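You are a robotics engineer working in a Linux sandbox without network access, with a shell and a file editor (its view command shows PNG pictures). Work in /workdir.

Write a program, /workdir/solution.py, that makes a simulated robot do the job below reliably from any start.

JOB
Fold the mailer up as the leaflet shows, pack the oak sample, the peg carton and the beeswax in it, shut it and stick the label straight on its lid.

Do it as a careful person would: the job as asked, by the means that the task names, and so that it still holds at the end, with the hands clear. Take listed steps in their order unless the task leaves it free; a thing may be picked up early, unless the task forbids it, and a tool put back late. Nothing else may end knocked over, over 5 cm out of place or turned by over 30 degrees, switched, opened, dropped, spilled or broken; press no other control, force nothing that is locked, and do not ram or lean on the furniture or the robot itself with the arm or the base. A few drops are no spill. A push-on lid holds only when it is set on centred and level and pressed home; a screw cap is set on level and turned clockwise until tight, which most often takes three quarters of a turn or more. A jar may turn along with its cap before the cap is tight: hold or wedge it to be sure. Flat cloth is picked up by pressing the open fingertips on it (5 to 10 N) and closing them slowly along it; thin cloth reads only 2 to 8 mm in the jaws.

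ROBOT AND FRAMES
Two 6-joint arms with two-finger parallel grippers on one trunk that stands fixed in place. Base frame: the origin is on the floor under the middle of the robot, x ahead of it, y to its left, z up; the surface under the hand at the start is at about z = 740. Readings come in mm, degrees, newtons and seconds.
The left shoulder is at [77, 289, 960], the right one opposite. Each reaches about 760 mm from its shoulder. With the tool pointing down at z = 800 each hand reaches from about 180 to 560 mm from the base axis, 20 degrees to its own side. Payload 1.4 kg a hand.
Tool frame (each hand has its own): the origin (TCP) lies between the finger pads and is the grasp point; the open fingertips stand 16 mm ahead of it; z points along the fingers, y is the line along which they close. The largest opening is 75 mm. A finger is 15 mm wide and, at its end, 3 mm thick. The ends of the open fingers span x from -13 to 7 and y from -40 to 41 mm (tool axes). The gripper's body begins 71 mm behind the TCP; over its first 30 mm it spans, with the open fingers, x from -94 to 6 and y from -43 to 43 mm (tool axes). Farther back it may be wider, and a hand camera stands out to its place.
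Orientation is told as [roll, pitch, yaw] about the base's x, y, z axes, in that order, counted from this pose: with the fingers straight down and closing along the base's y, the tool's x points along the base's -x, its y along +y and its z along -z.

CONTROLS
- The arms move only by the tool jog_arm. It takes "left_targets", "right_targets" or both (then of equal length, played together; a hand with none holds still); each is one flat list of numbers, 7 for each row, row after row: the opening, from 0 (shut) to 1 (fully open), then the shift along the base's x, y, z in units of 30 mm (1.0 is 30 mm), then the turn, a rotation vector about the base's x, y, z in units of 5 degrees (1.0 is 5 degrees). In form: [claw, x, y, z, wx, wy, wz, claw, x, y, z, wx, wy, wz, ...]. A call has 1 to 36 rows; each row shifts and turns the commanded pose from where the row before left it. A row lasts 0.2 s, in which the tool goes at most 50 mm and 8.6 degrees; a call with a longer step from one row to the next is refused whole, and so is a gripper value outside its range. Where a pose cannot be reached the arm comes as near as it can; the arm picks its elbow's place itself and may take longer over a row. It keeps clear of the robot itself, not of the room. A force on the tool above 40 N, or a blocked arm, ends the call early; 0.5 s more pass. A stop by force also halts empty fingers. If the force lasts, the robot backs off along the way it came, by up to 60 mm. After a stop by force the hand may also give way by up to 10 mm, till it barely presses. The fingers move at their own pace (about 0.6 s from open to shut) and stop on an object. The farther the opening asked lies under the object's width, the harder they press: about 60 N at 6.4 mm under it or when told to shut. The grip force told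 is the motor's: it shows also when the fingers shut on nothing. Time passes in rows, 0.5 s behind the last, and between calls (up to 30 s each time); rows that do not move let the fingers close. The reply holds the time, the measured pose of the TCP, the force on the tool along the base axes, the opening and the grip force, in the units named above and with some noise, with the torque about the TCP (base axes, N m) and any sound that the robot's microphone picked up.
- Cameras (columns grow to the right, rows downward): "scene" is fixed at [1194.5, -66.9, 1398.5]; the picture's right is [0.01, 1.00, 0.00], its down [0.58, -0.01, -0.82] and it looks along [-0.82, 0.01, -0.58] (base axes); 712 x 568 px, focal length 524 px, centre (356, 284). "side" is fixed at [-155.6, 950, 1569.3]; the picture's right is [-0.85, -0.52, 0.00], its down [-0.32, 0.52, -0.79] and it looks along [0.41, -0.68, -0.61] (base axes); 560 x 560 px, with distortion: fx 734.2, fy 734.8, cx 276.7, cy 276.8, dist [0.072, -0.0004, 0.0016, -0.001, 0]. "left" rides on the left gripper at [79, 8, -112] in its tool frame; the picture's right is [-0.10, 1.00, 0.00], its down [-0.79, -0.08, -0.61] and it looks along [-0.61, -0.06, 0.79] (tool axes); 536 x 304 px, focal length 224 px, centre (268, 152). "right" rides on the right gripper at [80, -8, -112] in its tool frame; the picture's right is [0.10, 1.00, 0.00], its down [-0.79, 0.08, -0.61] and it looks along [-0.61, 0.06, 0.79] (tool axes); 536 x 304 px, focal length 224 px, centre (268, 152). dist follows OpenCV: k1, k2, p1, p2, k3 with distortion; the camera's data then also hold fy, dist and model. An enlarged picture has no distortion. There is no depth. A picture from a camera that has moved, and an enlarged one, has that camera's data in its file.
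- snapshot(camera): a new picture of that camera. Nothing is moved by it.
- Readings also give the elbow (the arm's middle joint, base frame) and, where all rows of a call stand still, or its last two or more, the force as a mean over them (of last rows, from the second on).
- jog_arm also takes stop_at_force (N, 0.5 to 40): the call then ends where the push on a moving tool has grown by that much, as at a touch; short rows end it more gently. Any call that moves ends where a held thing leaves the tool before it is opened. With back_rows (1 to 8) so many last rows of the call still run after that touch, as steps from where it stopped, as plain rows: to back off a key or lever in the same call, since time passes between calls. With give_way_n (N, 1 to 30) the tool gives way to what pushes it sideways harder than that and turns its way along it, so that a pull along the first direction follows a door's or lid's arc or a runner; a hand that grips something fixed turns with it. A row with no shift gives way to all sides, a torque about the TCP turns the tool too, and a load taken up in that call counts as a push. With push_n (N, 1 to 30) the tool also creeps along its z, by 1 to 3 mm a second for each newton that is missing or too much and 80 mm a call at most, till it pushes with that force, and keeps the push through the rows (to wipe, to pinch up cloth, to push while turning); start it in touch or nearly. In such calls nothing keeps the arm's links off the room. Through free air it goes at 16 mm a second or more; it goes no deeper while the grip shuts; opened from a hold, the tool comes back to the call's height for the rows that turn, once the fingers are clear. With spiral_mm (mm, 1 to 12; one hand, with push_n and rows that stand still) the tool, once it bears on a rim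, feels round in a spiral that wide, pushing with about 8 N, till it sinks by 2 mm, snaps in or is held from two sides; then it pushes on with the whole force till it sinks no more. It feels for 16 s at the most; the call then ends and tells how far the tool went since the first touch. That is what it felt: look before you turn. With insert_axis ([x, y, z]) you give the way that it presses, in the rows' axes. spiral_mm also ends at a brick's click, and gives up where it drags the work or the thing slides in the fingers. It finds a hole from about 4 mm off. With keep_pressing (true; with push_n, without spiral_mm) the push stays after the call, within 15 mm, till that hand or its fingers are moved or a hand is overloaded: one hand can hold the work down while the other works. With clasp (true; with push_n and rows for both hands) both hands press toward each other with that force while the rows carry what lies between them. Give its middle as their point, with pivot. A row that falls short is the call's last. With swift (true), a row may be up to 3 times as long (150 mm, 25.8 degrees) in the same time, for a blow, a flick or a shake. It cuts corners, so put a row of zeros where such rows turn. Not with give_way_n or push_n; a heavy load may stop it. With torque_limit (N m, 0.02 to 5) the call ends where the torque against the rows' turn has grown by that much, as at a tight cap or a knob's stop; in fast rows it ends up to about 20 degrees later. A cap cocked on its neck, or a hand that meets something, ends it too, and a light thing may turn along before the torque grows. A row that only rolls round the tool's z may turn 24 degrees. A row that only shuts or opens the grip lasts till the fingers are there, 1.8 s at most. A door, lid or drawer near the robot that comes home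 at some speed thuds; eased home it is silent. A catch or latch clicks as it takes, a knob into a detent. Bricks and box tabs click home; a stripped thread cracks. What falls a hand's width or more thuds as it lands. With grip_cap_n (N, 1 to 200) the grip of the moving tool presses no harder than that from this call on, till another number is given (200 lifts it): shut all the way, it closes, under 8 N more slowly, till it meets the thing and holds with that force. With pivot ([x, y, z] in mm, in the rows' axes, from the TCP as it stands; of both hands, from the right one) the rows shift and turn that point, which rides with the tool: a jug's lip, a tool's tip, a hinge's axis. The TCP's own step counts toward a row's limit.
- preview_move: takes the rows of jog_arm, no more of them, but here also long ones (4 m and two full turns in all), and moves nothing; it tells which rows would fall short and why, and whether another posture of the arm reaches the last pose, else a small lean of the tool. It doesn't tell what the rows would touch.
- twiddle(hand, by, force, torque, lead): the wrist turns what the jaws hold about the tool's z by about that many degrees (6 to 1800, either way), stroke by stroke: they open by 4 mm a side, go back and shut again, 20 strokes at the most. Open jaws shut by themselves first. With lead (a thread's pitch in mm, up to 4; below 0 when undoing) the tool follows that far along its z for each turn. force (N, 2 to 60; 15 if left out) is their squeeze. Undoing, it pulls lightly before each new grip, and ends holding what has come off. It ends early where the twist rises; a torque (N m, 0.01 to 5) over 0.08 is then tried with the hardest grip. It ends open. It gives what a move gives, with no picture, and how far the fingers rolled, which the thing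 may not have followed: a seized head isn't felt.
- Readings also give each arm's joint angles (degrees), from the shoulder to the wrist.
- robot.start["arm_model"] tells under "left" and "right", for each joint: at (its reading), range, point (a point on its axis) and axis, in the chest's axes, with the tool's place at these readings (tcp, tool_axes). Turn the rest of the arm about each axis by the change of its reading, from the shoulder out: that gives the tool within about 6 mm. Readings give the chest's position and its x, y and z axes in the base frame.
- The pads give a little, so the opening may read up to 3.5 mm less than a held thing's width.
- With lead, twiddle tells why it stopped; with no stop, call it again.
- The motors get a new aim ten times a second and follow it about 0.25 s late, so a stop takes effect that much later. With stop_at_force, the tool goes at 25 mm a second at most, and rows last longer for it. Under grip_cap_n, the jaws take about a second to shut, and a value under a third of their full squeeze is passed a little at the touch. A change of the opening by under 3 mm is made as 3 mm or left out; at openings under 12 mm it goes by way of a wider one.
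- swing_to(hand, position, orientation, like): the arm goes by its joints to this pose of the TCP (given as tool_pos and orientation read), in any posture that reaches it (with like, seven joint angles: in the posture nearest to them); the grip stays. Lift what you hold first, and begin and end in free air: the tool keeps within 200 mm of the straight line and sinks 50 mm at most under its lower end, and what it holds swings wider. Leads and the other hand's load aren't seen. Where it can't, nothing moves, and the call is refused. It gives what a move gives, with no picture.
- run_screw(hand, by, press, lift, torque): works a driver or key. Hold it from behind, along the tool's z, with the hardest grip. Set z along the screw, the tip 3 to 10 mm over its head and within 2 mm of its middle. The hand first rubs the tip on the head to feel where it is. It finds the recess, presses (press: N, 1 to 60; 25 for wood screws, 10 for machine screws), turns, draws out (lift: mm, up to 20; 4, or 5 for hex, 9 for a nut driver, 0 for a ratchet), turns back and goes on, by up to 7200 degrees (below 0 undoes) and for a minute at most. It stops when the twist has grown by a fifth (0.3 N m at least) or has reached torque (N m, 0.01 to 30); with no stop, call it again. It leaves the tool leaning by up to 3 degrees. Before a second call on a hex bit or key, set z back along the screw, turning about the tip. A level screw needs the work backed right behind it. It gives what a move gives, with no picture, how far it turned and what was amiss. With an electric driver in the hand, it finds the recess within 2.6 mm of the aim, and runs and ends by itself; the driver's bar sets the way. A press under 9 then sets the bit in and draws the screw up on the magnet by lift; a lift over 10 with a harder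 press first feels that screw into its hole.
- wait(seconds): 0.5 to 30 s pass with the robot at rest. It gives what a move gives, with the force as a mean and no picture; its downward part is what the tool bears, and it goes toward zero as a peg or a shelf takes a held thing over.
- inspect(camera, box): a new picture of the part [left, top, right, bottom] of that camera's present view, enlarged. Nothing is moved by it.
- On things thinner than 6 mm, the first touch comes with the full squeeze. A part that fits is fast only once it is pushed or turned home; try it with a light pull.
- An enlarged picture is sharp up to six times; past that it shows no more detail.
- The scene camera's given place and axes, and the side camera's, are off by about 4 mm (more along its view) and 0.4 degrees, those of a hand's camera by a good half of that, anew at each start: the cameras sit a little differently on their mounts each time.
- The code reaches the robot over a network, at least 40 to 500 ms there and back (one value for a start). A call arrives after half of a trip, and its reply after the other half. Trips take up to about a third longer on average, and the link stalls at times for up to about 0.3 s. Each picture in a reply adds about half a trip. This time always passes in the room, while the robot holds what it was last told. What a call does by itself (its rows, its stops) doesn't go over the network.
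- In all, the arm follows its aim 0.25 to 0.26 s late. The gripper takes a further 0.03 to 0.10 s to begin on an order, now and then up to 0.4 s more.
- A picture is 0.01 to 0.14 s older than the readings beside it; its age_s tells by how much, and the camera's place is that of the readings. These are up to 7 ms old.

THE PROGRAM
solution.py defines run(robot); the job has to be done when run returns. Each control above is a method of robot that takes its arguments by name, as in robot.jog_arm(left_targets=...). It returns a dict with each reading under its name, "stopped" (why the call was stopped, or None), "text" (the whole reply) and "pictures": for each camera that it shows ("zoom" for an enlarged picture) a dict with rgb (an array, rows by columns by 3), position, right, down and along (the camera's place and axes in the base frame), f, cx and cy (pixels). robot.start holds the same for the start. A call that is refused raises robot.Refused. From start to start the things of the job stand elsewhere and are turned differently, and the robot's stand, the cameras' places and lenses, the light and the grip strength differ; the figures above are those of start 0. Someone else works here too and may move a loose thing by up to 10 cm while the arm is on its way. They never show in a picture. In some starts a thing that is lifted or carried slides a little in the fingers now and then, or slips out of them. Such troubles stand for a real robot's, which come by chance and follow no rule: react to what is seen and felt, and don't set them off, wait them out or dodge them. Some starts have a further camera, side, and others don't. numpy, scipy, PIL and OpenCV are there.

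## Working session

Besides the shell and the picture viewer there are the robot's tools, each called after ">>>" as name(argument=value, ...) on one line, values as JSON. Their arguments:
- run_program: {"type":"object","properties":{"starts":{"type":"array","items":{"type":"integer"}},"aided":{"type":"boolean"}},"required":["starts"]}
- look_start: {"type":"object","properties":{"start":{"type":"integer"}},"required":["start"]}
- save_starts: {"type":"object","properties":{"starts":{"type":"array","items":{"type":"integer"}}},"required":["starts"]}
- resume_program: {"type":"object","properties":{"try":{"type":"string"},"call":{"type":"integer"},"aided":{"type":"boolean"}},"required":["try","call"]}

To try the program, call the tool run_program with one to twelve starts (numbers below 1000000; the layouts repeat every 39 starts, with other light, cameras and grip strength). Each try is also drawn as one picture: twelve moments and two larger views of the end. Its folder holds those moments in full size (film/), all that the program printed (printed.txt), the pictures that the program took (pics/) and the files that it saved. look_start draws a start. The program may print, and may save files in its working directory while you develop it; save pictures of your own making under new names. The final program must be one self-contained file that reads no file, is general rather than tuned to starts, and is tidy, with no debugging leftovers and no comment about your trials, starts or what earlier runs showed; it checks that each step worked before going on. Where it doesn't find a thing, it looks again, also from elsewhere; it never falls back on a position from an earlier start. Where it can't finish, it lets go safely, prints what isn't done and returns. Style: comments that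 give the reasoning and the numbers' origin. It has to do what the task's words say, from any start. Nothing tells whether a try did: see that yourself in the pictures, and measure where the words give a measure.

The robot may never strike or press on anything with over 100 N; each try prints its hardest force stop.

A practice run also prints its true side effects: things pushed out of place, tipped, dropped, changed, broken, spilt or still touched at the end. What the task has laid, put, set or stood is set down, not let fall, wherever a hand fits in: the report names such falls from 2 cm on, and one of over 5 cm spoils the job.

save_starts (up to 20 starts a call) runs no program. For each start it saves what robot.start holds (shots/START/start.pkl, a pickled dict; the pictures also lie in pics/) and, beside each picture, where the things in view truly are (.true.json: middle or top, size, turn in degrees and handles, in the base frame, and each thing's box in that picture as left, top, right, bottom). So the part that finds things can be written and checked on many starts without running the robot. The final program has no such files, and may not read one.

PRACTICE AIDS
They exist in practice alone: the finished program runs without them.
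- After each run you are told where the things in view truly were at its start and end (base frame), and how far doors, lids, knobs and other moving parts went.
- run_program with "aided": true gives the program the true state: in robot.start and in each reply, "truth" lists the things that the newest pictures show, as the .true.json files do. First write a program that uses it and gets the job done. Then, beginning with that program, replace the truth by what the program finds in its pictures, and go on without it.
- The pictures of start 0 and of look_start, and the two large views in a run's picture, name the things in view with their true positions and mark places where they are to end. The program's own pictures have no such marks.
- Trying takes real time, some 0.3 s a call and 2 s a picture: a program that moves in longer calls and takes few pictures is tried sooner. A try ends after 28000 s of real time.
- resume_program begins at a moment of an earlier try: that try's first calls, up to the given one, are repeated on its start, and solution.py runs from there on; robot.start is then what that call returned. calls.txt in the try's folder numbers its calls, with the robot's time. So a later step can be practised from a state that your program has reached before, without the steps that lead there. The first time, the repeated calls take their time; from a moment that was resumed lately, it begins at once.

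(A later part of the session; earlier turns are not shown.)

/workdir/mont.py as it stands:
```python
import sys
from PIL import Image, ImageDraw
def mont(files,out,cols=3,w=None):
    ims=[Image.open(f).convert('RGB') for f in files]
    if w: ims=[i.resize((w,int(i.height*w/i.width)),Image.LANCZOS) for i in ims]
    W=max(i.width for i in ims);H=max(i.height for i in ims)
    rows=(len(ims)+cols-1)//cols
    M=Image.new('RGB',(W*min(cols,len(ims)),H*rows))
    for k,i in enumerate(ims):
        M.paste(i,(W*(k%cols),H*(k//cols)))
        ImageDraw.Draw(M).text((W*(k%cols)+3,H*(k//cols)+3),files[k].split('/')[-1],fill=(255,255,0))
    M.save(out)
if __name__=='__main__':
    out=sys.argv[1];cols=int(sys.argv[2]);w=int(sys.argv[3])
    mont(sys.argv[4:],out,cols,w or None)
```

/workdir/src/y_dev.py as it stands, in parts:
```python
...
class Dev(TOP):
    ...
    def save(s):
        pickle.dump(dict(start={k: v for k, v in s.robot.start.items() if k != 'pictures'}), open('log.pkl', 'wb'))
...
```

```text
truly, at the start (base frame, mm): mailer middle [343.0, -45.0, 741.0], turned -116.0 degrees; oak sample middle [519.0, 358.0, 748.0], turned 151.0 degrees; mailer inside top [346.0, -47.0, 743.0], turned -116.0 degrees; peg carton middle [386.0, 349.0, 748.0], turned -138.0 degrees; beeswax middle [224.0, 333.0, 748.0], turned -176.0 degrees; label middle [269.0, -366.0, 815.0], turned -113.0 degrees; mailer front wall middle [258.0, -5.0, 741.0], turned to 0.0 degrees (shut 90.0, open 0.0); mailer right front ear middle [209.0, -110.0, 741.0], turned to -0.0 degrees (shut 90.0, open 0.0); mailer right outer wall middle [287.0, -161.0, 741.0], turned to -0.0 degrees (shut 90.0, open 0.0); mailer right wall top middle [271.0, -195.0, 741.0], turned to 0.0 degrees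 (shut 90.0, open 0.0); mailer back wall middle [427.0, -86.0, 741.0], turned to -0.0 degrees (shut 90.0, open 0.0); mailer left front ear middle [310.0, 99.0, 741.0], turned to -0.0 degrees (shut 90.0, open 0.0); mailer right back ear middle [375.0, -190.0, 741.0], turned to 0.0 degrees (shut 90.0, open 0.0); mailer right inner wall middle [255.0, -228.0, 741.0], turned to 0.0 degrees (shut 90.0, open 0.0); mailer left outer wall middle [398.0, 70.0, 741.0], turned to -0.0 degrees (shut 90.0, open 0.0); mailer left wall top middle [414.0, 104.0, 741.0], turned to 0.0 degrees (shut 90.0, open 0.0)
truly, at the end (base frame, mm): mailer middle [394.0, -11.0, 741.0], turned -86.0 degrees; label middle [392.0, -32.0, 810.0], turned -86.0 degrees; mailer right wall top middle [401.0, -101.0, 810.0], turned to 93.0 degrees (shut 90.0, open 0.0); mailer left wall top middle [387.0, 79.0, 810.0], turned to 93.1 degrees (shut 90.0, open 0.0); mailer right outer wall middle [401.0, -104.0, 776.0], turned to 89.6 degrees (shut 90.0, open 0.0); mailer left outer wall middle [386.0, 82.0, 776.0], turned to 89.6 degrees (shut 90.0, open 0.0); mailer right inner wall middle [401.0, -97.0, 776.0], turned to 86.4 degrees (shut 90.0, open 0.0); mailer right lid wing middle [401.0, -91.0, 783.0], turned to 93.9 degrees (shut 90.0, open 0.0); mailer left inner wall middle [387.0, 75.0, 776.0], turned to 86.3 degrees (shut 90.0, open 0.0); mailer left lid wing middle [389.0, 69.0, 783.0], turned to 94.5 degrees (shut 90.0, open 0.0); label feeder middle [299.0, -379.0, 777.0], turned -113.0 degrees; mailer lid middle [394.0, -11.0, 808.0], turned to 91.1 degrees (shut 90.0, open 0.0); mailer front wall middle [335.0, -15.0, 776.0], turned to 89.3 degrees (shut 90.0, open 0.0); mailer back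 wall middle [452.0, -6.0, 776.0], turned to 91.1 degrees (shut 90.0, open 0.0); mailer leaflet middle [709.0, 365.0, 873.0], turned -90.0 degrees
truly, parts that move: mailer front wall turns from 90 (shut) to 0 (open) degrees: 0 at the start, -1.7 to 92.3 on the way, 89.3 at the end; mailer right front ear turns from 90 (shut) to 0 (open) degrees: -0 at the start, -0 to 172 on the way, 90.2 at the end; mailer right outer wall turns from 90 (shut) to 0 (open) degrees: -0 at the start, -3.9 to 90.4 on the way, 89.6 at the end; mailer right wall top turns from 90 (shut) to 0 (open) degrees: 0 at the start, -0.8 to 97.3 on the way, 93 at the end; mailer back wall turns from 90 (shut) to 0 (open) degrees: -0 at the start, -0.2 to 92.3 on the way, 91.1 at the end; mailer left front ear turns from 90 (shut) to 0 (open) degrees: -0 at the start, -0 to 172 on the way, 89.5 at the end; mailer right back ear turns from 90 (shut) to 0 (open) degrees: 0 at the start, 0 to 172 on the way, 90 at the end; mailer right inner wall turns from 90 (shut) to 0 (open) degrees: 0 at the start, -0.5 to 102.5 on the way, 86.4 at the end
Trying to pack the oak sample: stopped in row 5 (left hand): the held thing left the tool; the commanded pose is now the measured one
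The mailer is folded, packed, shut and labelled.

start 194: the program ran to its end; ended at 1352 s after 681 calls; force stops 0; side effects: none; picture: runs/083_start194/film.png
truly, at the start (base frame, mm): mailer middle [430.0, -116.0, 741.0], turned -97.0 degrees; oak sample middle [581.0, 258.0, 748.0], turned 1.0 degrees; mailer inside top [434.0, -116.0, 743.0], turned -97.0 degrees; peg carton middle [638.0, 141.0, 748.0], turned 34.0 degrees; beeswax middle [433.0, 278.0, 748.0], turned -47.0 degrees; label middle [490.0, -469.0, 815.0], turned -96.0 degrees; mailer right inner wall middle [406.0, -318.0, 741.0], turned to 0.0 degrees (shut 90.0, open 0.0); label feeder middle [523.0, -472.0, 777.0], turned -96.0 degrees; mailer right wall top middle [411.0, -281.0, 741.0], turned to 0.0 degrees (shut 90.0, open 0.0); mailer right front ear middle [325.0, -221.0, 741.0], turned to -0.0 degrees (shut 90.0, open 0.0); mailer right outer wall middle [415.0, -243.0, 741.0], turned to -0.0 degrees (shut 90.0, open 0.0); mailer right back ear middle [508.0, -242.0, 741.0], turned to 0.0 degrees (shut 90.0, open 0.0)
truly, at the end (base frame, mm): label middle [405.0, -11.0, 810.0], turned -93.0 degrees; mailer right wall top middle [403.0, -82.0, 810.0], turned to 93.0 degrees (shut 90.0, open 0.0); mailer left wall top middle [415.0, 98.0, 810.0], turned to 93.1 degrees (shut 90.0, open 0.0); mailer right outer wall middle [403.0, -86.0, 776.0], turned to 89.6 degrees (shut 90.0, open 0.0); mailer left outer wall middle [416.0, 101.0, 776.0], turned to 89.6 degrees (shut 90.0, open 0.0); mailer right inner wall middle [403.0, -79.0, 776.0], turned to 86.4 degrees (shut 90.0, open 0.0); mailer left inner wall middle [415.0, 94.0, 776.0], turned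 to 86.3 degrees (shut 90.0, open 0.0); mailer right lid wing middle [405.0, -71.0, 783.0], turned to 96.1 degrees (shut 90.0, open 0.0); mailer left lid wing middle [416.0, 88.0, 783.0], turned to 93.6 degrees (shut 90.0, open 0.0); mailer lid middle [410.0, 8.0, 808.0], turned to 91.2 degrees (shut 90.0, open 0.0); mailer front wall middle [350.0, 12.0, 776.0], turned to 89.3 degrees (shut 90.0, open 0.0); mailer back wall middle [468.0, 4.0, 776.0], turned to 91.1 degrees (shut 90.0, open 0.0); label feeder middle [523.0, -472.0, 777.0], turned -96.0 degrees; mailer leaflet middle [828.0, 230.0, 873.0], turned -90.0 degrees
truly, parts that move: mailer right inner wall turns from 90 (shut) to 0 (open) degrees: 0 at the start, -1.7 to 103.6 on the way, 86.4 at the end; mailer right wall top turns from 90 (shut) to 0 (open) degrees: 0 at the start, -1.9 to 98.3 on the way, 93 at the end; mailer right front ear turns from 90 (shut) to 0 (open) degrees: -0 at the start, -0 to 172 on the way, 89.5 at the end; mailer right outer wall turns from 90 (shut) to 0 (open) degrees: -0 at the start, -5.4 to 90.4 on the way, 89.6 at the end; mailer right back ear turns from 90 (shut) to 0 (open) degrees: 0 at the start, 0 to 172 on the way, 89.5 at the end; mailer front wall turns from 90 (shut) to 0 (open) degrees: 0 at the start, -1.9 to 92.3 on the way, 89.3 at the end; mailer right lid wing turns from 90 (shut) to 0 (open) degrees: 0 at the start, 0 to 172 on the way, 96.1 at the end; mailer left inner wall turns from 90 (shut) to 0 (open) degrees: 0 at the start, -0.4 to 104.1 on the way, 86.3 at the end
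The mailer is folded, packed, shut and labelled.

start 196: the program ran to its end; ended at 1079 s after 634 calls; force stops 0; side effects: none; picture: runs/083_start196/film.png
truly, at the start (base frame, mm): mailer middle [437.0, 38.0, 741.0], turned -90.0 degrees; oak sample middle [615.0, 257.0, 748.0], turned -134.0 degrees; mailer inside top [441.0, 38.0, 743.0], turned -90.0 degrees; peg carton middle [537.0, 432.0, 748.0], turned 128.0 degrees; beeswax middle [336.0, 284.0, 748.0], turned 161.0 degrees; label middle [360.0, -294.0, 815.0], turned -118.0 degrees; mailer left inner wall middle [439.0, 241.0, 741.0], turned to 0.0 degrees (shut 90.0, open 0.0); label feeder middle [389.0, -310.0, 777.0], turned -118.0 degrees; mailer left wall top middle [438.0, 204.0, 741.0], turned to 0.0 degrees (shut 90.0, open 0.0); mailer left front ear middle [346.0, 155.0, 741.0], turned to -0.0 degrees (shut 90.0, open 0.0); mailer left outer wall middle [438.0, 166.0, 741.0], turned to -0.0 degrees (shut 90.0, open 0.0); mailer left back ear middle [530.0, 154.0, 741.0], turned to 0.0 degrees (shut 90.0, open 0.0); mailer front wall middle [344.0, 39.0, 741.0], turned to 0.0 degrees (shut 90.0, open 0.0); mailer right inner wall middle [436.0, -165.0, 741.0], turned to 0.0 degrees (shut 90.0, open 0.0); mailer left lid wing middle [624.0, 144.0, 741.0], turned to 0.0 degrees (shut 90.0, open 0.0); mailer back wall middle [531.0, 37.0, 741.0], turned to -0.0 degrees (shut 90.0, open 0.0)
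truly, at the end (base frame, mm): mailer middle [380.0, 83.0, 742.0], turned -92.0 degrees; oak sample middle [591.0, 347.0, 748.0], turned -135.0 degrees; mailer inside top [384.0, 83.0, 743.0], turned -92.0 degrees; peg carton middle [537.0, 432.0, 748.0], turned 128.0 degrees; beeswax middle [347.0, 357.0, 748.0], turned -98.0 degrees; label middle [360.0, -294.0, 815.0], turned -118.0 degrees; mailer right inner wall middle [375.0, -83.0, 797.0], turned to 27.1 degrees (shut 90.0, open 0.0); mailer left inner wall middle [386.0, 280.0, 776.0], turned to 0.3 degrees (shut 90.0, open 0.0); mailer right wall top middle [376.0, -80.0, 760.0], turned to 46.6 degrees (shut 90.0, open 0.0); mailer left wall top middle [385.0, 245.0, 764.0], turned to 0.1 degrees (shut 90.0, open 0.0); mailer right outer wall middle [377.0, -44.0, 749.0], turned to 12.8 degrees (shut 90.0, open 0.0); mailer left outer wall middle [384.0, 209.0, 752.0], turned to 18.0 degrees (shut 90.0, open 0.0); mailer right front ear middle [311.0, -9.0, 783.0], turned to 81.5 degrees (shut 90.0, open 0.0); mailer right back ear middle [443.0, -17.0, 783.0], turned to 72.1 degrees (shut 90.0, open 0.0); mailer left front ear middle [316.0, 175.0, 783.0], turned to 89.7 degrees (shut 90.0, open 0.0); mailer left back ear middle [447.0, 170.0, 784.0], turned to 90.9 degrees (shut 90.0, open 0.0)
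truly, parts that move: mailer left inner wall turns from 90 (shut) to 0 (open) degrees: 0 at the start, -1.2 to 6.6 on the way, 0.3 at the end; mailer left wall top turns from 90 (shut) to 0 (open) degrees: 0 at the start, -1.7 to 7.3 on the way, 0.1 at the end; mailer left front ear turns from 90 (shut) to 0 (open) degrees: -0 at the start, -0 to 172 on the way, 89.7 at the end; mailer left outer wall turns from 90 (shut) to 0 (open) degrees: -0 at the start, -2.2 to 50.6 on the way, 18 at the end; mailer left back ear turns from 90 (shut) to 0 (open) degrees: 0 at the start, 0 to 172 on the way, 90.9 at the end; mailer front wall turns from 90 (shut) to 0 (open) degrees: 0 at the start, -1.2 to 92.3 on the way, 41.4 at the end; mailer right inner wall turns from 90 (shut) to 0 (open) degrees: 0 at the start, -0.6 to 63.7 on the way, 27.1 at the end; mailer left lid wing turns from 90 (shut) to 0 (open) degrees: 0 at the start, 0 to 1.4 on the way, 1.1 at the end
Trying to crease the left flap: it does not show as done
Trying to raise the walls and roll the right side: the front wall did not stay up
Trying to raise the walls and roll the right side: the back wall has slipped
Trying to raise the walls and roll the right side: the mailer has been moved
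Trying to raise the walls and roll the right side: the mailer has been moved
Stopped: could not raise the walls and roll the right side. Not done: raise the walls and roll the right side; roll the left side; bring the box; pack the oak sample; pack the peg carton; pack the beeswax; raise the lid; fold the right wing; fold the left wing; crease the tuck flap; shut the lid; stick the label.

start 197: the program ran to its end; ended at 1106 s after 712 calls; force stops 1, the hardest at 40 N; side effects: none; picture: runs/083_start197/film.png
truly, at the start (base frame, mm): mailer middle [402.0, -41.0, 741.0], turned -139.0 degrees; oak sample middle [377.0, 330.0, 748.0], turned 68.0 degrees; mailer inside top [405.0, -44.0, 743.0], turned -139.0 degrees; peg carton middle [558.0, 217.0, 748.0], turned -108.0 degrees; beeswax middle [327.0, 172.0, 748.0], turned -91.0 degrees; label middle [471.0, -411.0, 815.0], turned -67.0 degrees; mailer right front ear middle [254.0, -49.0, 741.0], turned to -0.0 degrees (shut 90.0, open 0.0); mailer right wall top middle [278.0, -150.0, 741.0], turned to -0.0 degrees (shut 90.0, open 0.0); mailer right outer wall middle [306.0, -125.0, 741.0], turned to -0.0 degrees (shut 90.0, open 0.0); mailer right inner wall middle [250.0, -175.0, 741.0], turned to -0.0 degrees (shut 90.0, open 0.0); mailer right back ear middle [376.0, -187.0, 741.0], turned to 0.0 degrees (shut 90.0, open 0.0); mailer front wall middle [340.0, 29.0, 741.0], turned to 0.0 degrees (shut 90.0, open 0.0); mailer back wall middle [464.0, -111.0, 741.0], turned to -0.0 degrees (shut 90.0, open 0.0); mailer right lid wing middle [444.0, -251.0, 741.0], turned to 0.0 degrees (shut 90.0, open 0.0); mailer left front ear middle [428.0, 106.0, 741.0], turned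 to -0.0 degrees (shut 90.0, open 0.0); mailer lid middle [525.0, -180.0, 741.0], turned to -0.0 degrees (shut 90.0, open 0.0)
truly, at the end (base frame, mm): label middle [385.0, -26.0, 810.0], turned -93.0 degrees; mailer right wall top middle [380.0, -93.0, 810.0], turned to 93.1 degrees (shut 90.0, open 0.0); mailer left wall top middle [388.0, 88.0, 810.0], turned to 93.1 degrees (shut 90.0, open 0.0); mailer right outer wall middle [380.0, -96.0, 776.0], turned to 89.6 degrees (shut 90.0, open 0.0); mailer left outer wall middle [388.0, 91.0, 776.0], turned to 89.6 degrees (shut 90.0, open 0.0); mailer right inner wall middle [380.0, -89.0, 776.0], turned to 86.3 degrees (shut 90.0, open 0.0); mailer right lid wing middle [382.0, -83.0, 783.0], turned to 94.0 degrees (shut 90.0, open 0.0); mailer left inner wall middle [388.0, 84.0, 776.0], turned to 86.3 degrees (shut 90.0, open 0.0); mailer left lid wing middle [388.0, 78.0, 783.0], turned to 93.2 degrees (shut 90.0, open 0.0); mailer lid middle [384.0, -3.0, 808.0], turned to 91.1 degrees (shut 90.0, open 0.0); mailer front wall middle [325.0, 0.0, 776.0], turned to 89.3 degrees (shut 90.0, open 0.0); mailer back wall middle [442.0, -5.0, 776.0], turned to 91.1 degrees (shut 90.0, open 0.0); label feeder middle [502.0, -399.0, 777.0], turned -67.0 degrees; mailer leaflet middle [801.0, 259.0, 873.0], turned -90.0 degrees
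truly, parts that move: mailer right front ear turns from 90 (shut) to 0 (open) degrees: -0 at the start, -0 to 172 on the way, 89.5 at the end; mailer right wall top turns from 90 (shut) to 0 (open) degrees: -0 at the start, -1.4 to 98.1 on the way, 93.1 at the end; mailer right outer wall turns from 90 (shut) to 0 (open) degrees: -0 at the start, -4.4 to 90.4 on the way, 89.6 at the end; mailer right inner wall turns from 90 (shut) to 0 (open) degrees: -0 at the start, -1.1 to 103.7 on the way, 86.3 at the end; mailer right back ear turns from 90 (shut) to 0 (open) degrees: 0 at the start, 0 to 172 on the way, 89.5 at the end; mailer front wall turns from 90 (shut) to 0 (open) degrees: 0 at the start, -1.1 to 92.3 on the way, 89.3 at the end; mailer back wall turns from 90 (shut) to 0 (open) degrees: -0 at the start, -0.1 to 92.3 on the way, 91.1 at the end; mailer right lid wing turns from 90 (shut) to 0 (open) degrees: 0 at the start, 0 to 172 on the way, 94 at the end
Trying to make room: stopped in row 5 (left hand): the held thing left the tool; the commanded pose is now the measured one
The mailer is folded, packed, shut and labelled.

start 199: the program ran to its end; ended at 1303 s after 634 calls; force stops 0; side effects: none; picture: runs/083_start199/film.png
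truly, at the start (base frame, mm): mailer middle [412.0, -100.0, 741.0], turned -81.0 degrees; oak sample middle [504.0, 176.0, 748.0], turned -1.0 degrees; mailer inside top [416.0, -99.0, 743.0], turned -81.0 degrees; peg carton middle [463.0, 306.0, 748.0], turned -84.0 degrees; beeswax middle [292.0, 222.0, 748.0], turned -53.0 degrees; label middle [318.0, -481.0, 815.0], turned -75.0 degrees; mailer left inner wall middle [382.0, 101.0, 741.0], turned to 0.0 degrees (shut 90.0, open 0.0); mailer left wall top middle [387.0, 64.0, 741.0], turned to 0.0 degrees (shut 90.0, open 0.0); mailer left front ear middle [304.0, 2.0, 741.0], turned to -0.0 degrees (shut 90.0, open 0.0); mailer left outer wall middle [393.0, 27.0, 741.0], turned to -0.0 degrees (shut 90.0, open 0.0); mailer front wall middle [320.0, -113.0, 741.0], turned to 0.0 degrees (shut 90.0, open 0.0); mailer right front ear middle [338.0, -228.0, 741.0], turned to -0.0 degrees (shut 90.0, open 0.0); mailer left back ear middle [486.0, 29.0, 741.0], turned to 0.0 degrees (shut 90.0, open 0.0); mailer right outer wall middle [431.0, -226.0, 741.0], turned to -0.0 degrees (shut 90.0, open 0.0); mailer right wall top middle [437.0, -264.0, 741.0], turned to 0.0 degrees (shut 90.0, open 0.0); mailer right inner wall middle [442.0, -301.0, 741.0], turned to 0.0 degrees (shut 90.0, open 0.0)
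truly, at the end (base frame, mm): label middle [408.0, -42.0, 811.0], turned 97.0 degrees; mailer right wall top middle [424.0, -108.0, 810.0], turned to 93.1 degrees (shut 90.0, open 0.0); mailer left wall top middle [403.0, 71.0, 810.0], turned to 93.1 degrees (shut 90.0, open 0.0); mailer right outer wall middle [424.0, -111.0, 776.0], turned to 89.6 degrees (shut 90.0, open 0.0); mailer left outer wall middle [402.0, 74.0, 776.0], turned to 89.6 degrees (shut 90.0, open 0.0); mailer right inner wall middle [423.0, -104.0, 776.0], turned to 86.3 degrees (shut 90.0, open 0.0); mailer left inner wall middle [403.0, 67.0, 776.0], turned to 86.3 degrees (shut 90.0, open 0.0); mailer right lid wing middle [424.0, -98.0, 783.0], turned to 94.0 degrees (shut 90.0, open 0.0); mailer left lid wing middle [405.0, 61.0, 783.0], turned to 94.2 degrees (shut 90.0, open 0.0); mailer lid middle [414.0, -18.0, 808.0], turned to 91.5 degrees (shut 90.0, open 0.0); mailer front wall middle [354.0, -25.0, 776.0], turned to 89.5 degrees (shut 90.0, open 0.0); mailer back wall middle [471.0, -12.0, 776.0], turned to 90.8 degrees (shut 90.0, open 0.0); label feeder middle [350.0, -472.0, 777.0], turned -75.0 degrees; mailer leaflet middle [733.0, 238.0, 873.0], turned -91.0 degrees
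truly, parts that move: mailer left inner wall turns from 90 (shut) to 0 (open) degrees: 0 at the start, -0.7 to 108 on the way, 86.3 at the end; mailer left wall top turns from 90 (shut) to 0 (open) degrees: 0 at the start, -0.9 to 97.9 on the way, 93.1 at the end; mailer left front ear turns from 90 (shut) to 0 (open) degrees: -0 at the start, -0 to 172 on the way, 89.5 at the end; mailer left outer wall turns from 90 (shut) to 0 (open) degrees: -0 at the start, -4.1 to 90.4 on the way, 89.6 at the end; mailer front wall turns from 90 (shut) to 0 (open) degrees: 0 at the start, -0.9 to 92.3 on the way, 89.5 at the end; mailer right front ear turns from 90 (shut) to 0 (open) degrees: -0 at the start, -0 to 172 on the way, 89.8 at the end; mailer left back ear turns from 90 (shut) to 0 (open) degrees: 0 at the start, 0 to 172 on the way, 89.5 at the end; mailer right outer wall turns from 90 (shut) to 0 (open) degrees: -0 at the start, -3.5 to 90.4 on the way, 89.6 at the end
Stopped: the label is crooked. Not done: stick the label.

start 200: the program ran to its end; ended at 1186 s after 664 calls; force stops 1, the hardest at 40 N; side effects: none; picture: runs/083_start200/film.png
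truly, at the start (base frame, mm): mailer middle [271.0, 93.0, 741.0], turned -94.0 degrees; oak sample middle [461.0, 371.0, 748.0], turned -39.0 degrees; mailer inside top [275.0, 93.0, 743.0], turned -94.0 degrees; peg carton middle [351.0, 403.0, 748.0], turned -92.0 degrees; beeswax middle [337.0, 497.0, 748.0], turned -69.0 degrees; label middle [397.0, -247.0, 815.0], turned -119.0 degrees; mailer right outer wall middle [263.0, -35.0, 741.0], turned to -0.0 degrees (shut 90.0, open 0.0); mailer right back ear middle [356.0, -29.0, 741.0], turned to 0.0 degrees (shut 90.0, open 0.0); mailer right wall top middle [261.0, -72.0, 741.0], turned to 0.0 degrees (shut 90.0, open 0.0); mailer back wall middle [365.0, 87.0, 741.0], turned to -0.0 degrees (shut 90.0, open 0.0); mailer right front ear middle [172.0, -17.0, 741.0], turned to -0.0 degrees (shut 90.0, open 0.0); mailer front wall middle [178.0, 99.0, 741.0], turned to -0.0 degrees (shut 90.0, open 0.0); mailer right inner wall middle [259.0, -109.0, 741.0], turned to 0.0 degrees (shut 90.0, open 0.0); mailer right lid wing middle [450.0, -26.0, 741.0], turned to 0.0 degrees (shut 90.0, open 0.0); mailer lid middle [457.0, 82.0, 741.0], turned to -0.0 degrees (shut 90.0, open 0.0); mailer left outer wall middle [279.0, 221.0, 741.0], turned to -0.0 degrees (shut 90.0, open 0.0)
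truly, at the end (base frame, mm): label middle [394.0, -23.0, 810.0], turned -93.0 degrees; label feeder middle [426.0, -263.0, 777.0], turned -119.0 degrees; mailer left wall top middle [399.0, 87.0, 810.0], turned to 93.1 degrees (shut 90.0, open 0.0); mailer right wall top middle [388.0, -93.0, 810.0], turned to 93.1 degrees (shut 90.0, open 0.0); mailer left outer wall middle [399.0, 90.0, 776.0], turned to 89.6 degrees (shut 90.0, open 0.0); mailer right outer wall middle [388.0, -96.0, 776.0], turned to 89.6 degrees (shut 90.0, open 0.0); mailer left inner wall middle [399.0, 83.0, 776.0], turned to 86.3 degrees (shut 90.0, open 0.0); mailer right inner wall middle [388.0, -89.0, 776.0], turned to 86.3 degrees (shut 90.0, open 0.0); mailer left lid wing middle [399.0, 77.0, 783.0], turned to 94.3 degrees (shut 90.0, open 0.0); mailer right lid wing middle [390.0, -83.0, 783.0], turned to 93.7 degrees (shut 90.0, open 0.0); mailer lid middle [394.0, -3.0, 808.0], turned to 91.2 degrees (shut 90.0, open 0.0); mailer front wall middle [334.0, 1.0, 776.0], turned to 89.3 degrees (shut 90.0, open 0.0); mailer back wall middle [452.0, -7.0, 776.0], turned to 91.1 degrees (shut 90.0, open 0.0); mailer leaflet middle [673.0, 421.0, 873.0], turned -89.0 degrees
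truly, parts that move: mailer right outer wall turns from 90 (shut) to 0 (open) degrees: -0 at the start, -6.3 to 90.4 on the way, 89.6 at the end; mailer right back ear turns from 90 (shut) to 0 (open) degrees: 0 at the start, 0 to 172 on the way, 89.5 at the end; mailer right wall top turns from 90 (shut) to 0 (open) degrees: 0 at the start, -0.9 to 97.6 on the way, 93.1 at the end; mailer back wall turns from 90 (shut) to 0 (open) degrees: -0 at the start, -0.2 to 92.3 on the way, 91.1 at the end; mailer right front ear turns from 90 (shut) to 0 (open) degrees: -0 at the start, -0 to 172 on the way, 89.5 at the end; mailer front wall turns from 90 (shut) to 0 (open) degrees: -0 at the start, -1.9 to 92.3 on the way, 89.3 at the end; mailer right inner wall turns from 90 (shut) to 0 (open) degrees: 0 at the start, -0.7 to 102.7 on the way, 86.3 at the end; mailer right lid wing turns from 90 (shut) to 0 (open) degrees: 0 at the start, 0 to 172 on the way, 93.7 at the end
The mailer is folded, packed, shut and labelled.

start 201: the program ran to its end; ended at 1383 s after 700 calls; force stops 0; side effects: none; picture: runs/083_start201/film.png
truly, at the start (base frame, mm): mailer middle [274.0, -94.0, 741.0], turned -88.0 degrees; oak sample middle [466.0, 149.0, 748.0], turned -97.0 degrees; mailer inside top [278.0, -94.0, 743.0], turned -88.0 degrees; peg carton middle [361.0, 220.0, 748.0], turned 70.0 degrees; beeswax middle [255.0, 235.0, 748.0], turned 60.0 degrees; label middle [486.0, -346.0, 815.0], turned -91.0 degrees; mailer back wall middle [367.0, -91.0, 741.0], turned to -0.0 degrees (shut 90.0, open 0.0); mailer right back ear middle [369.0, -208.0, 741.0], turned to 0.0 degrees (shut 90.0, open 0.0); mailer right outer wall middle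 [277.0, -222.0, 741.0], turned to -0.0 degrees (shut 90.0, open 0.0); mailer front wall middle [180.0, -97.0, 741.0], turned to -0.0 degrees (shut 90.0, open 0.0); mailer lid middle [459.0, -89.0, 741.0], turned to -0.0 degrees (shut 90.0, open 0.0); mailer left back ear middle [362.0, 25.0, 741.0], turned to 0.0 degrees (shut 90.0, open 0.0); mailer left outer wall middle [270.0, 34.0, 741.0], turned to -0.0 degrees (shut 90.0, open 0.0); mailer right wall top middle [278.0, -260.0, 741.0], turned to 0.0 degrees (shut 90.0, open 0.0); mailer left inner wall middle [268.0, 109.0, 741.0], turned to 0.0 degrees (shut 90.0, open 0.0); mailer right lid wing middle [462.0, -197.0, 741.0], turned to 0.0 degrees (shut 90.0, open 0.0)
truly, at the end (base frame, mm): mailer middle [395.0, 3.0, 741.0], turned -91.0 degrees; label middle [399.0, -18.0, 810.0], turned -91.0 degrees; mailer left wall top middle [397.0, 93.0, 810.0], turned to 93.1 degrees (shut 90.0, open 0.0); mailer right wall top middle [393.0, -88.0, 810.0], turned to 93.1 degrees (shut 90.0, open 0.0); mailer left outer wall middle [397.0, 96.0, 776.0], turned to 89.6 degrees (shut 90.0, open 0.0); mailer right outer wall middle [393.0, -91.0, 776.0], turned to 89.6 degrees (shut 90.0, open 0.0); mailer left inner wall middle [397.0, 89.0, 776.0], turned to 86.3 degrees (shut 90.0, open 0.0); mailer right inner wall middle [393.0, -84.0, 776.0], turned to 86.3 degrees (shut 90.0, open 0.0); mailer right lid wing middle [394.0, -78.0, 783.0], turned to 93.5 degrees (shut 90.0, open 0.0); mailer left lid wing middle [398.0, 83.0, 783.0], turned to 94.4 degrees (shut 90.0, open 0.0); label feeder middle [519.0, -346.0, 777.0], turned -91.0 degrees; mailer lid middle [395.0, 3.0, 808.0], turned to 91.2 degrees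 (shut 90.0, open 0.0); mailer front wall middle [336.0, 4.0, 776.0], turned to 89.3 degrees (shut 90.0, open 0.0); mailer back wall middle [453.0, 1.0, 776.0], turned to 91.1 degrees (shut 90.0, open 0.0); mailer leaflet middle [707.0, 237.0, 873.0], turned -89.0 degrees
truly, parts that move: mailer back wall turns from 90 (shut) to 0 (open) degrees: -0 at the start, -0.4 to 92.3 on the way, 91.1 at the end; mailer right back ear turns from 90 (shut) to 0 (open) degrees: 0 at the start, 0 to 172 on the way, 89.8 at the end; mailer right outer wall turns from 90 (shut) to 0 (open) degrees: -0 at the start, -4.5 to 90.4 on the way, 89.6 at the end; mailer front wall turns from 90 (shut) to 0 (open) degrees: -0 at the start, -1.4 to 92.3 on the way, 89.3 at the end; mailer lid turns from 90 (shut) to 0 (open) degrees: -0 at the start, -60.5 to 91.5 on the way, 91.2 at the end; mailer left back ear turns from 90 (shut) to 0 (open) degrees: 0 at the start, 0 to 172 on the way, 89.5 at the end; mailer left outer wall turns from 90 (shut) to 0 (open) degrees: -0 at the start, -4.9 to 90.4 on the way, 89.6 at the end; mailer right wall top turns from 90 (shut) to 0 (open) degrees: 0 at the start, -1.2 to 98.2 on the way, 93.1 at the end
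The mailer is folded, packed, shut and labelled.

start 202: the program ran to its end; ended at 980 s after 602 calls; force stops 0; side effects: none; picture: runs/083_start202/film.png
truly, at the start (base frame, mm): mailer middle [366.0, -20.0, 741.0], turned -87.0 degrees; oak sample middle [531.0, 375.0, 748.0], turned -112.0 degrees; mailer inside top [370.0, -19.0, 743.0], turned -87.0 degrees; peg carton middle [423.0, 370.0, 748.0], turned -75.0 degrees; beeswax middle [318.0, 352.0, 748.0], turned 148.0 degrees; label middle [393.0, -336.0, 815.0], turned -83.0 degrees; mailer front wall middle [273.0, -24.0, 741.0], turned to 0.0 degrees (shut 90.0, open 0.0); mailer right front ear middle [279.0, -140.0, 741.0], turned to -0.0 degrees (shut 90.0, open 0.0); mailer left front ear middle [269.0, 93.0, 741.0], turned to -0.0 degrees (shut 90.0, open 0.0); mailer right outer wall middle [371.0, -147.0, 741.0], turned to -0.0 degrees (shut 90.0, open 0.0); mailer left outer wall middle [360.0, 108.0, 741.0], turned to -0.0 degrees (shut 90.0, open 0.0); mailer right wall top middle [373.0, -185.0, 741.0], turned to 0.0 degrees (shut 90.0, open 0.0); mailer back wall middle [459.0, -16.0, 741.0], turned to -0.0 degrees (shut 90.0, open 0.0); mailer left wall top middle [359.0, 146.0, 741.0], turned to 0.0 degrees (shut 90.0, open 0.0); mailer left inner wall middle [357.0, 183.0, 741.0], turned to 0.0 degrees (shut 90.0, open 0.0); mailer right back ear middle [463.0, -132.0, 741.0], turned to 0.0 degrees (shut 90.0, open 0.0)
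truly, at the end (base frame, mm): label middle [390.0, -19.0, 810.0], turned -91.0 degrees; mailer right wall top middle [385.0, -90.0, 810.0], turned to 93.1 degrees (shut 90.0, open 0.0); mailer left wall top middle [389.0, 90.0, 810.0], turned to 93.0 degrees (shut 90.0, open 0.0); mailer right outer wall middle [385.0, -94.0, 776.0], turned to 89.6 degrees (shut 90.0, open 0.0); mailer right inner wall middle [385.0, -87.0, 776.0], turned to 86.3 degrees (shut 90.0, open 0.0); mailer left outer wall middle [389.0, 93.0, 776.0], turned to 89.6 degrees (shut 90.0, open 0.0); mailer right lid wing middle [386.0, -81.0, 783.0], turned to 92.3 degrees (shut 90.0, open 0.0); mailer left inner wall middle [389.0, 86.0, 776.0], turned to 86.4 degrees (shut 90.0, open 0.0); mailer left lid wing middle [390.0, 80.0, 783.0], turned to 94.3 degrees (shut 90.0, open 0.0); label feeder middle [426.0, -332.0, 777.0], turned -83.0 degrees; mailer lid middle [387.0, 0.0, 808.0], turned to 91.1 degrees (shut 90.0, open 0.0); mailer front wall middle [328.0, 1.0, 776.0], turned to 89.3 degrees (shut 90.0, open 0.0); mailer back wall middle [445.0, -1.0, 776.0], turned to 91.1 degrees (shut 90.0, open 0.0); mailer leaflet middle [741.0, 353.0, 873.0], turned -87.0 degrees
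truly, parts that move: mailer front wall turns from 90 (shut) to 0 (open) degrees: 0 at the start, -1.4 to 92.3 on the way, 89.3 at the end; mailer right front ear turns from 90 (shut) to 0 (open) degrees: -0 at the start, -0 to 172 on the way, 89.5 at the end; mailer left front ear turns from 90 (shut) to 0 (open) degrees: -0 at the start, -0 to 172 on the way, 89.5 at the end; mailer right outer wall turns from 90 (shut) to 0 (open) degrees: -0 at the start, -5 to 90.4 on the way, 89.6 at the end; mailer left outer wall turns from 90 (shut) to 0 (open) degrees: -0 at the start, -5.8 to 90.4 on the way, 89.6 at the end; mailer right wall top turns from 90 (shut) to 0 (open) degrees: 0 at the start, -1.7 to 94.2 on the way, 93.1 at the end; mailer back wall turns from 90 (shut) to 0 (open) degrees: -0 at the start, -0.2 to 92.3 on the way, 91.1 at the end; mailer left wall top turns from 90 (shut) to 0 (open) degrees: 0 at the start, -1.7 to 98 on the way, 93 at the end
The mailer is folded, packed, shut and labelled.

start 225: the program ran to its end; ended at 1177 s after 706 calls; force stops 1, the hardest at 40 N; side effects: none; picture: runs/083_start225/film.png
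truly, at the start (base frame, mm): mailer middle [274.0, 74.0, 741.0], turned -98.0 degrees; oak sample middle [531.0, 344.0, 748.0], turned 32.0 degrees; mailer inside top [278.0, 74.0, 743.0], turned -98.0 degrees; peg carton middle [364.0, 389.0, 748.0], turned 76.0 degrees; beeswax middle [230.0, 462.0, 748.0], turned -140.0 degrees; label middle [418.0, -251.0, 815.0], turned -119.0 degrees; mailer right outer wall middle [256.0, -52.0, 741.0], turned to -0.0 degrees (shut 90.0, open 0.0); mailer right back ear middle [349.0, -54.0, 741.0], turned to 0.0 degrees (shut 90.0, open 0.0); mailer right wall top middle [251.0, -90.0, 741.0], turned to 0.0 degrees (shut 90.0, open 0.0); mailer back wall middle [367.0, 61.0, 741.0], turned to -0.0 degrees (shut 90.0, open 0.0); mailer right front ear middle [166.0, -28.0, 741.0], turned to -0.0 degrees (shut 90.0, open 0.0); mailer right inner wall middle [245.0, -127.0, 741.0], turned to 0.0 degrees (shut 90.0, open 0.0); mailer front wall middle [182.0, 88.0, 741.0], turned to 0.0 degrees (shut 90.0, open 0.0); mailer left inner wall middle [303.0, 275.0, 741.0], turned to 0.0 degrees (shut 90.0, open 0.0); mailer right lid wing middle [443.0, -59.0, 741.0], turned to 0.0 degrees (shut 90.0, open 0.0); mailer left wall top middle [298.0, 239.0, 741.0], turned to 0.0 degrees (shut 90.0, open 0.0)
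truly, at the end (base frame, mm): mailer middle [391.0, 1.0, 741.0], turned -92.0 degrees; label middle [391.0, -25.0, 810.0], turned -92.0 degrees; label feeder middle [447.0, -267.0, 777.0], turned -119.0 degrees; mailer right wall top middle [388.0, -89.0, 810.0], turned to 93.0 degrees (shut 90.0, open 0.0); mailer left wall top middle [393.0, 91.0, 810.0], turned to 93.1 degrees (shut 90.0, open 0.0); mailer right outer wall middle [388.0, -93.0, 776.0], turned to 89.6 degrees (shut 90.0, open 0.0); mailer left outer wall middle [393.0, 94.0, 776.0], turned to 89.6 degrees (shut 90.0, open 0.0); mailer right inner wall middle [388.0, -85.0, 776.0], turned to 86.4 degrees (shut 90.0, open 0.0); mailer left inner wall middle [393.0, 87.0, 776.0], turned to 86.3 degrees (shut 90.0, open 0.0); mailer right lid wing middle [390.0, -80.0, 783.0], turned to 93.2 degrees (shut 90.0, open 0.0); mailer left lid wing middle [394.0, 81.0, 783.0], turned to 94.2 degrees (shut 90.0, open 0.0); mailer lid middle [391.0, 1.0, 808.0], turned to 91.1 degrees (shut 90.0, open 0.0); mailer front wall middle [331.0, 3.0, 776.0], turned to 89.3 degrees (shut 90.0, open 0.0); mailer back wall middle [449.0, -1.0, 776.0], turned to 91.1 degrees (shut 90.0, open 0.0); mailer leaflet middle [709.0, 415.0, 873.0], turned -90.0 degrees
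truly, parts that move: mailer right outer wall turns from 90 (shut) to 0 (open) degrees: -0 at the start, -4.4 to 90.4 on the way, 89.6 at the end; mailer right back ear turns from 90 (shut) to 0 (open) degrees: 0 at the start, 0 to 172 on the way, 89.5 at the end; mailer right wall top turns from 90 (shut) to 0 (open) degrees: 0 at the start, -1.4 to 98.1 on the way, 93 at the end; mailer back wall turns from 90 (shut) to 0 (open) degrees: -0 at the start, -0.4 to 92.3 on the way, 91.1 at the end; mailer right front ear turns from 90 (shut) to 0 (open) degrees: -0 at the start, -0 to 172 on the way, 89.5 at the end; mailer right inner wall turns from 90 (shut) to 0 (open) degrees: 0 at the start, -1.1 to 103.7 on the way, 86.4 at the end; mailer front wall turns from 90 (shut) to 0 (open) degrees: 0 at the start, -1 to 92.3 on the way, 89.3 at the end; mailer left inner wall turns from 90 (shut) to 0 (open) degrees: 0 at the start, -0.8 to 104.5 on the way, 86.3 at the end
The mailer is folded, packed, shut and labelled.
```

```bash
cd /workdir && cp -r src bak/src_083 && python3 - <<'F'
import glob
from mont import mont
from PIL import Image
fs=sorted(glob.glob('runs/083_start199/pics/*.png'),key=lambda f:int(f.split('/')[-1].split('_')[0]))
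print([f.split('/')[-1] for f in fs[-10:]])
S=Image.new('RGB',(1280,900))
for k,f in enumerate(fs[-2:]): S.paste(Image.open(f).convert('RGB').crop((130,20,420,240)).resize((640,486),Image.LANCZOS),(640*k,0))
S.paste(Image.open('runs/083_start199/film.png').crop((0,600,1280,1000)),(0,490)); S.save('tmp/m.png')
F
```

```text
['639_left.png', '640_right.png', '646_right.png', '657_left.png', '658_scene.png', '659_side.png', '682_left.png', '683_right.png', '684_left.png', '686_right.png']
```

View /workdir/tmp/m.png

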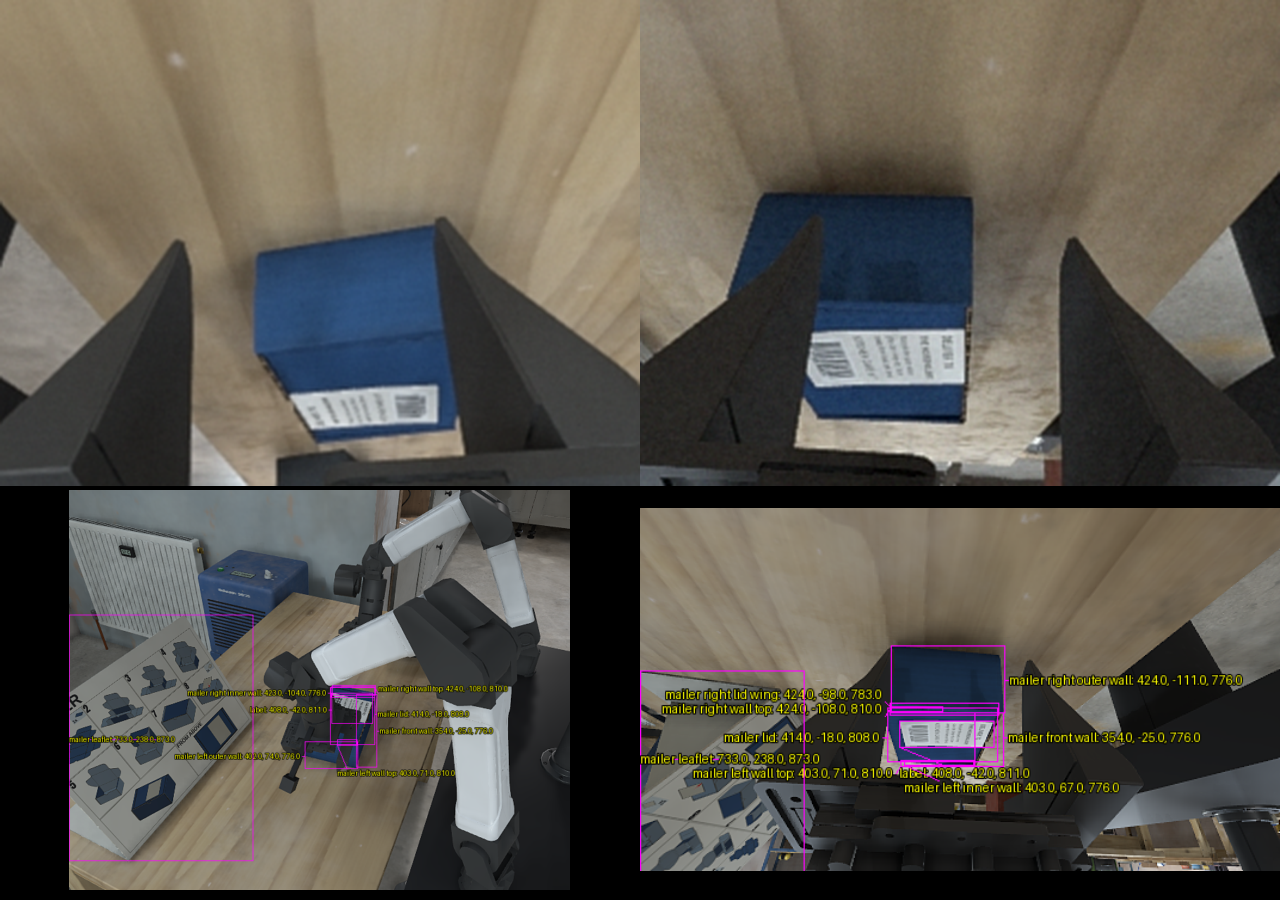

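```bash
cd /workdir; ls; cmp solution.py bak/solution_083.py && echo same; wc solution.py; ls runs | tail -30
```

```text
F.sh
L.sh
P.sh
S.sh
__pycache__
bak
body.py
bx.sh
caps.py
capsfit.py
ckpt
dv.py
e.py
e62.py
e63.py
e64.py
e65.py
e66.py
e67.py
e68.py
e69.py
e70.py
e71.py
e72.py
e73.py
e74.py
e75.py
e76.py
e_tidy1.py
e_tidy2.py
e_tidy3.py
e_tidy4.py
e_tidy5.py
ed.py
ends.py
fake.py
fake_old.py
final.py
inbox.py
lg.sh
lib0.py
mk.sh
mont.py
old
ov.py
pics
plan.py
rs.py
runs
sc.py
shots
sl.sh
solution.py
src
start0
t1.py
t10.py
t11.py
t12.py
t13.py
t14.py
t15.py
t16.py
t17.py
t18.py
t19.py
t2.py
t20.py
t21.py
t22.py
t23.py
t24.py
t25.py
t26.py
t27.py
t28.py
t29.py
t3.py
t30.py
t31.py
t32.py
t33.py
t34.py
t35.py
t36.py
t37.py
t38.py
t40.py
t41.py
t42.py
t43.py
t44.py
t45.py
t46.py
t47.py
t48.py
t49.py
t5.py
t50.py
t51.py
t52.py
t53.py
t54.py
t55.py
t56.py
t57.py
t58.py
t59.py
t6.py
t60.py
t61.py
t62.py
t63.py
t64.py
t66.py
t67.py
t68.py
t69.py
t7.py
t70.py
t71.py
t72.py
t73.py
t74.py
t75.py
t76.py
t77.py
t78.py
t79.py
t8.py
t80.py
t81.py
t82.py
t83.py
t84.py
t85.py
t86.py
t87.py
t88.py
t89.py
t9.py
t90.py
t91.py
t92.py
t93.py
t94.py
t95.py
t96.py
t97.py
t98.py
tmp
tools.py
z_old.py
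z_plain.py
z_prev.py
same
  2963  19930 158279 solution.py
081_start175
081_start176
081_start183
081_start273
081_start276
081_start315
082_start177
082_start178
082_start179
082_start180
082_start181
082_start182
082_start184
082_start185
082_start186
082_start187
082_start188
082_start189
083_start190
083_start191
083_start192
083_start193
083_start194
083_start196
083_start197
083_start199
083_start200
083_start201
083_start202
083_start225
```

```bash
cd /workdir; cat ends.py; python3 ends.py 083
```

```text
"""ends.py RUN: for each start, the last look into the open box and the end view."""
import sys,glob,json,numpy as np
from PIL import Image,ImageDraw
run=sys.argv[1]; ds=sorted(glob.glob(f'/workdir/runs/{run}_start*')); ds=[d for d in ds if not sys.argv[2:] or d.split('start')[1] in sys.argv[2:]]
S=Image.new('RGB',(4*320,((len(ds)+3)//4)*300))
for k,d in enumerate(ds):
    im=Image.open(d+'/film.png').crop((640,600,1280,1000)).resize((320,200)); 
    last=Image.open(sorted(glob.glob(d+'/film/*.png'))[-1]).convert('RGB'); a=np.asarray(last).astype(int)
    m=(a[...,2]>a[...,0]+22)&(a[...,2]>a[...,1]+8); import cv2
    w=(a.min(2)>120)&(np.ptp(a,axis=2)<25); k9=np.ones((25,25),np.float32)
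    sc=cv2.blur(np.float32(m),(41,41))*cv2.blur(np.float32(w),(21,21)); h,wd=sc.shape
    sc*=np.exp(-((np.arange(h)[:,None]-h/2)**2+(np.arange(wd)-wd/2)**2)/2/120**2)
    y,x=np.unravel_index(sc.argmax(),sc.shape)
    c=last.crop((x-80,y-70,x+80,y+80)).resize((320,300),Image.LANCZOS); ImageDraw.Draw(c).text((3,3),d.split('start')[1],fill='yellow')
    S.paste(c,(k%4*320,k//4*300))
S.save('/workdir/tmp/m.png')
```

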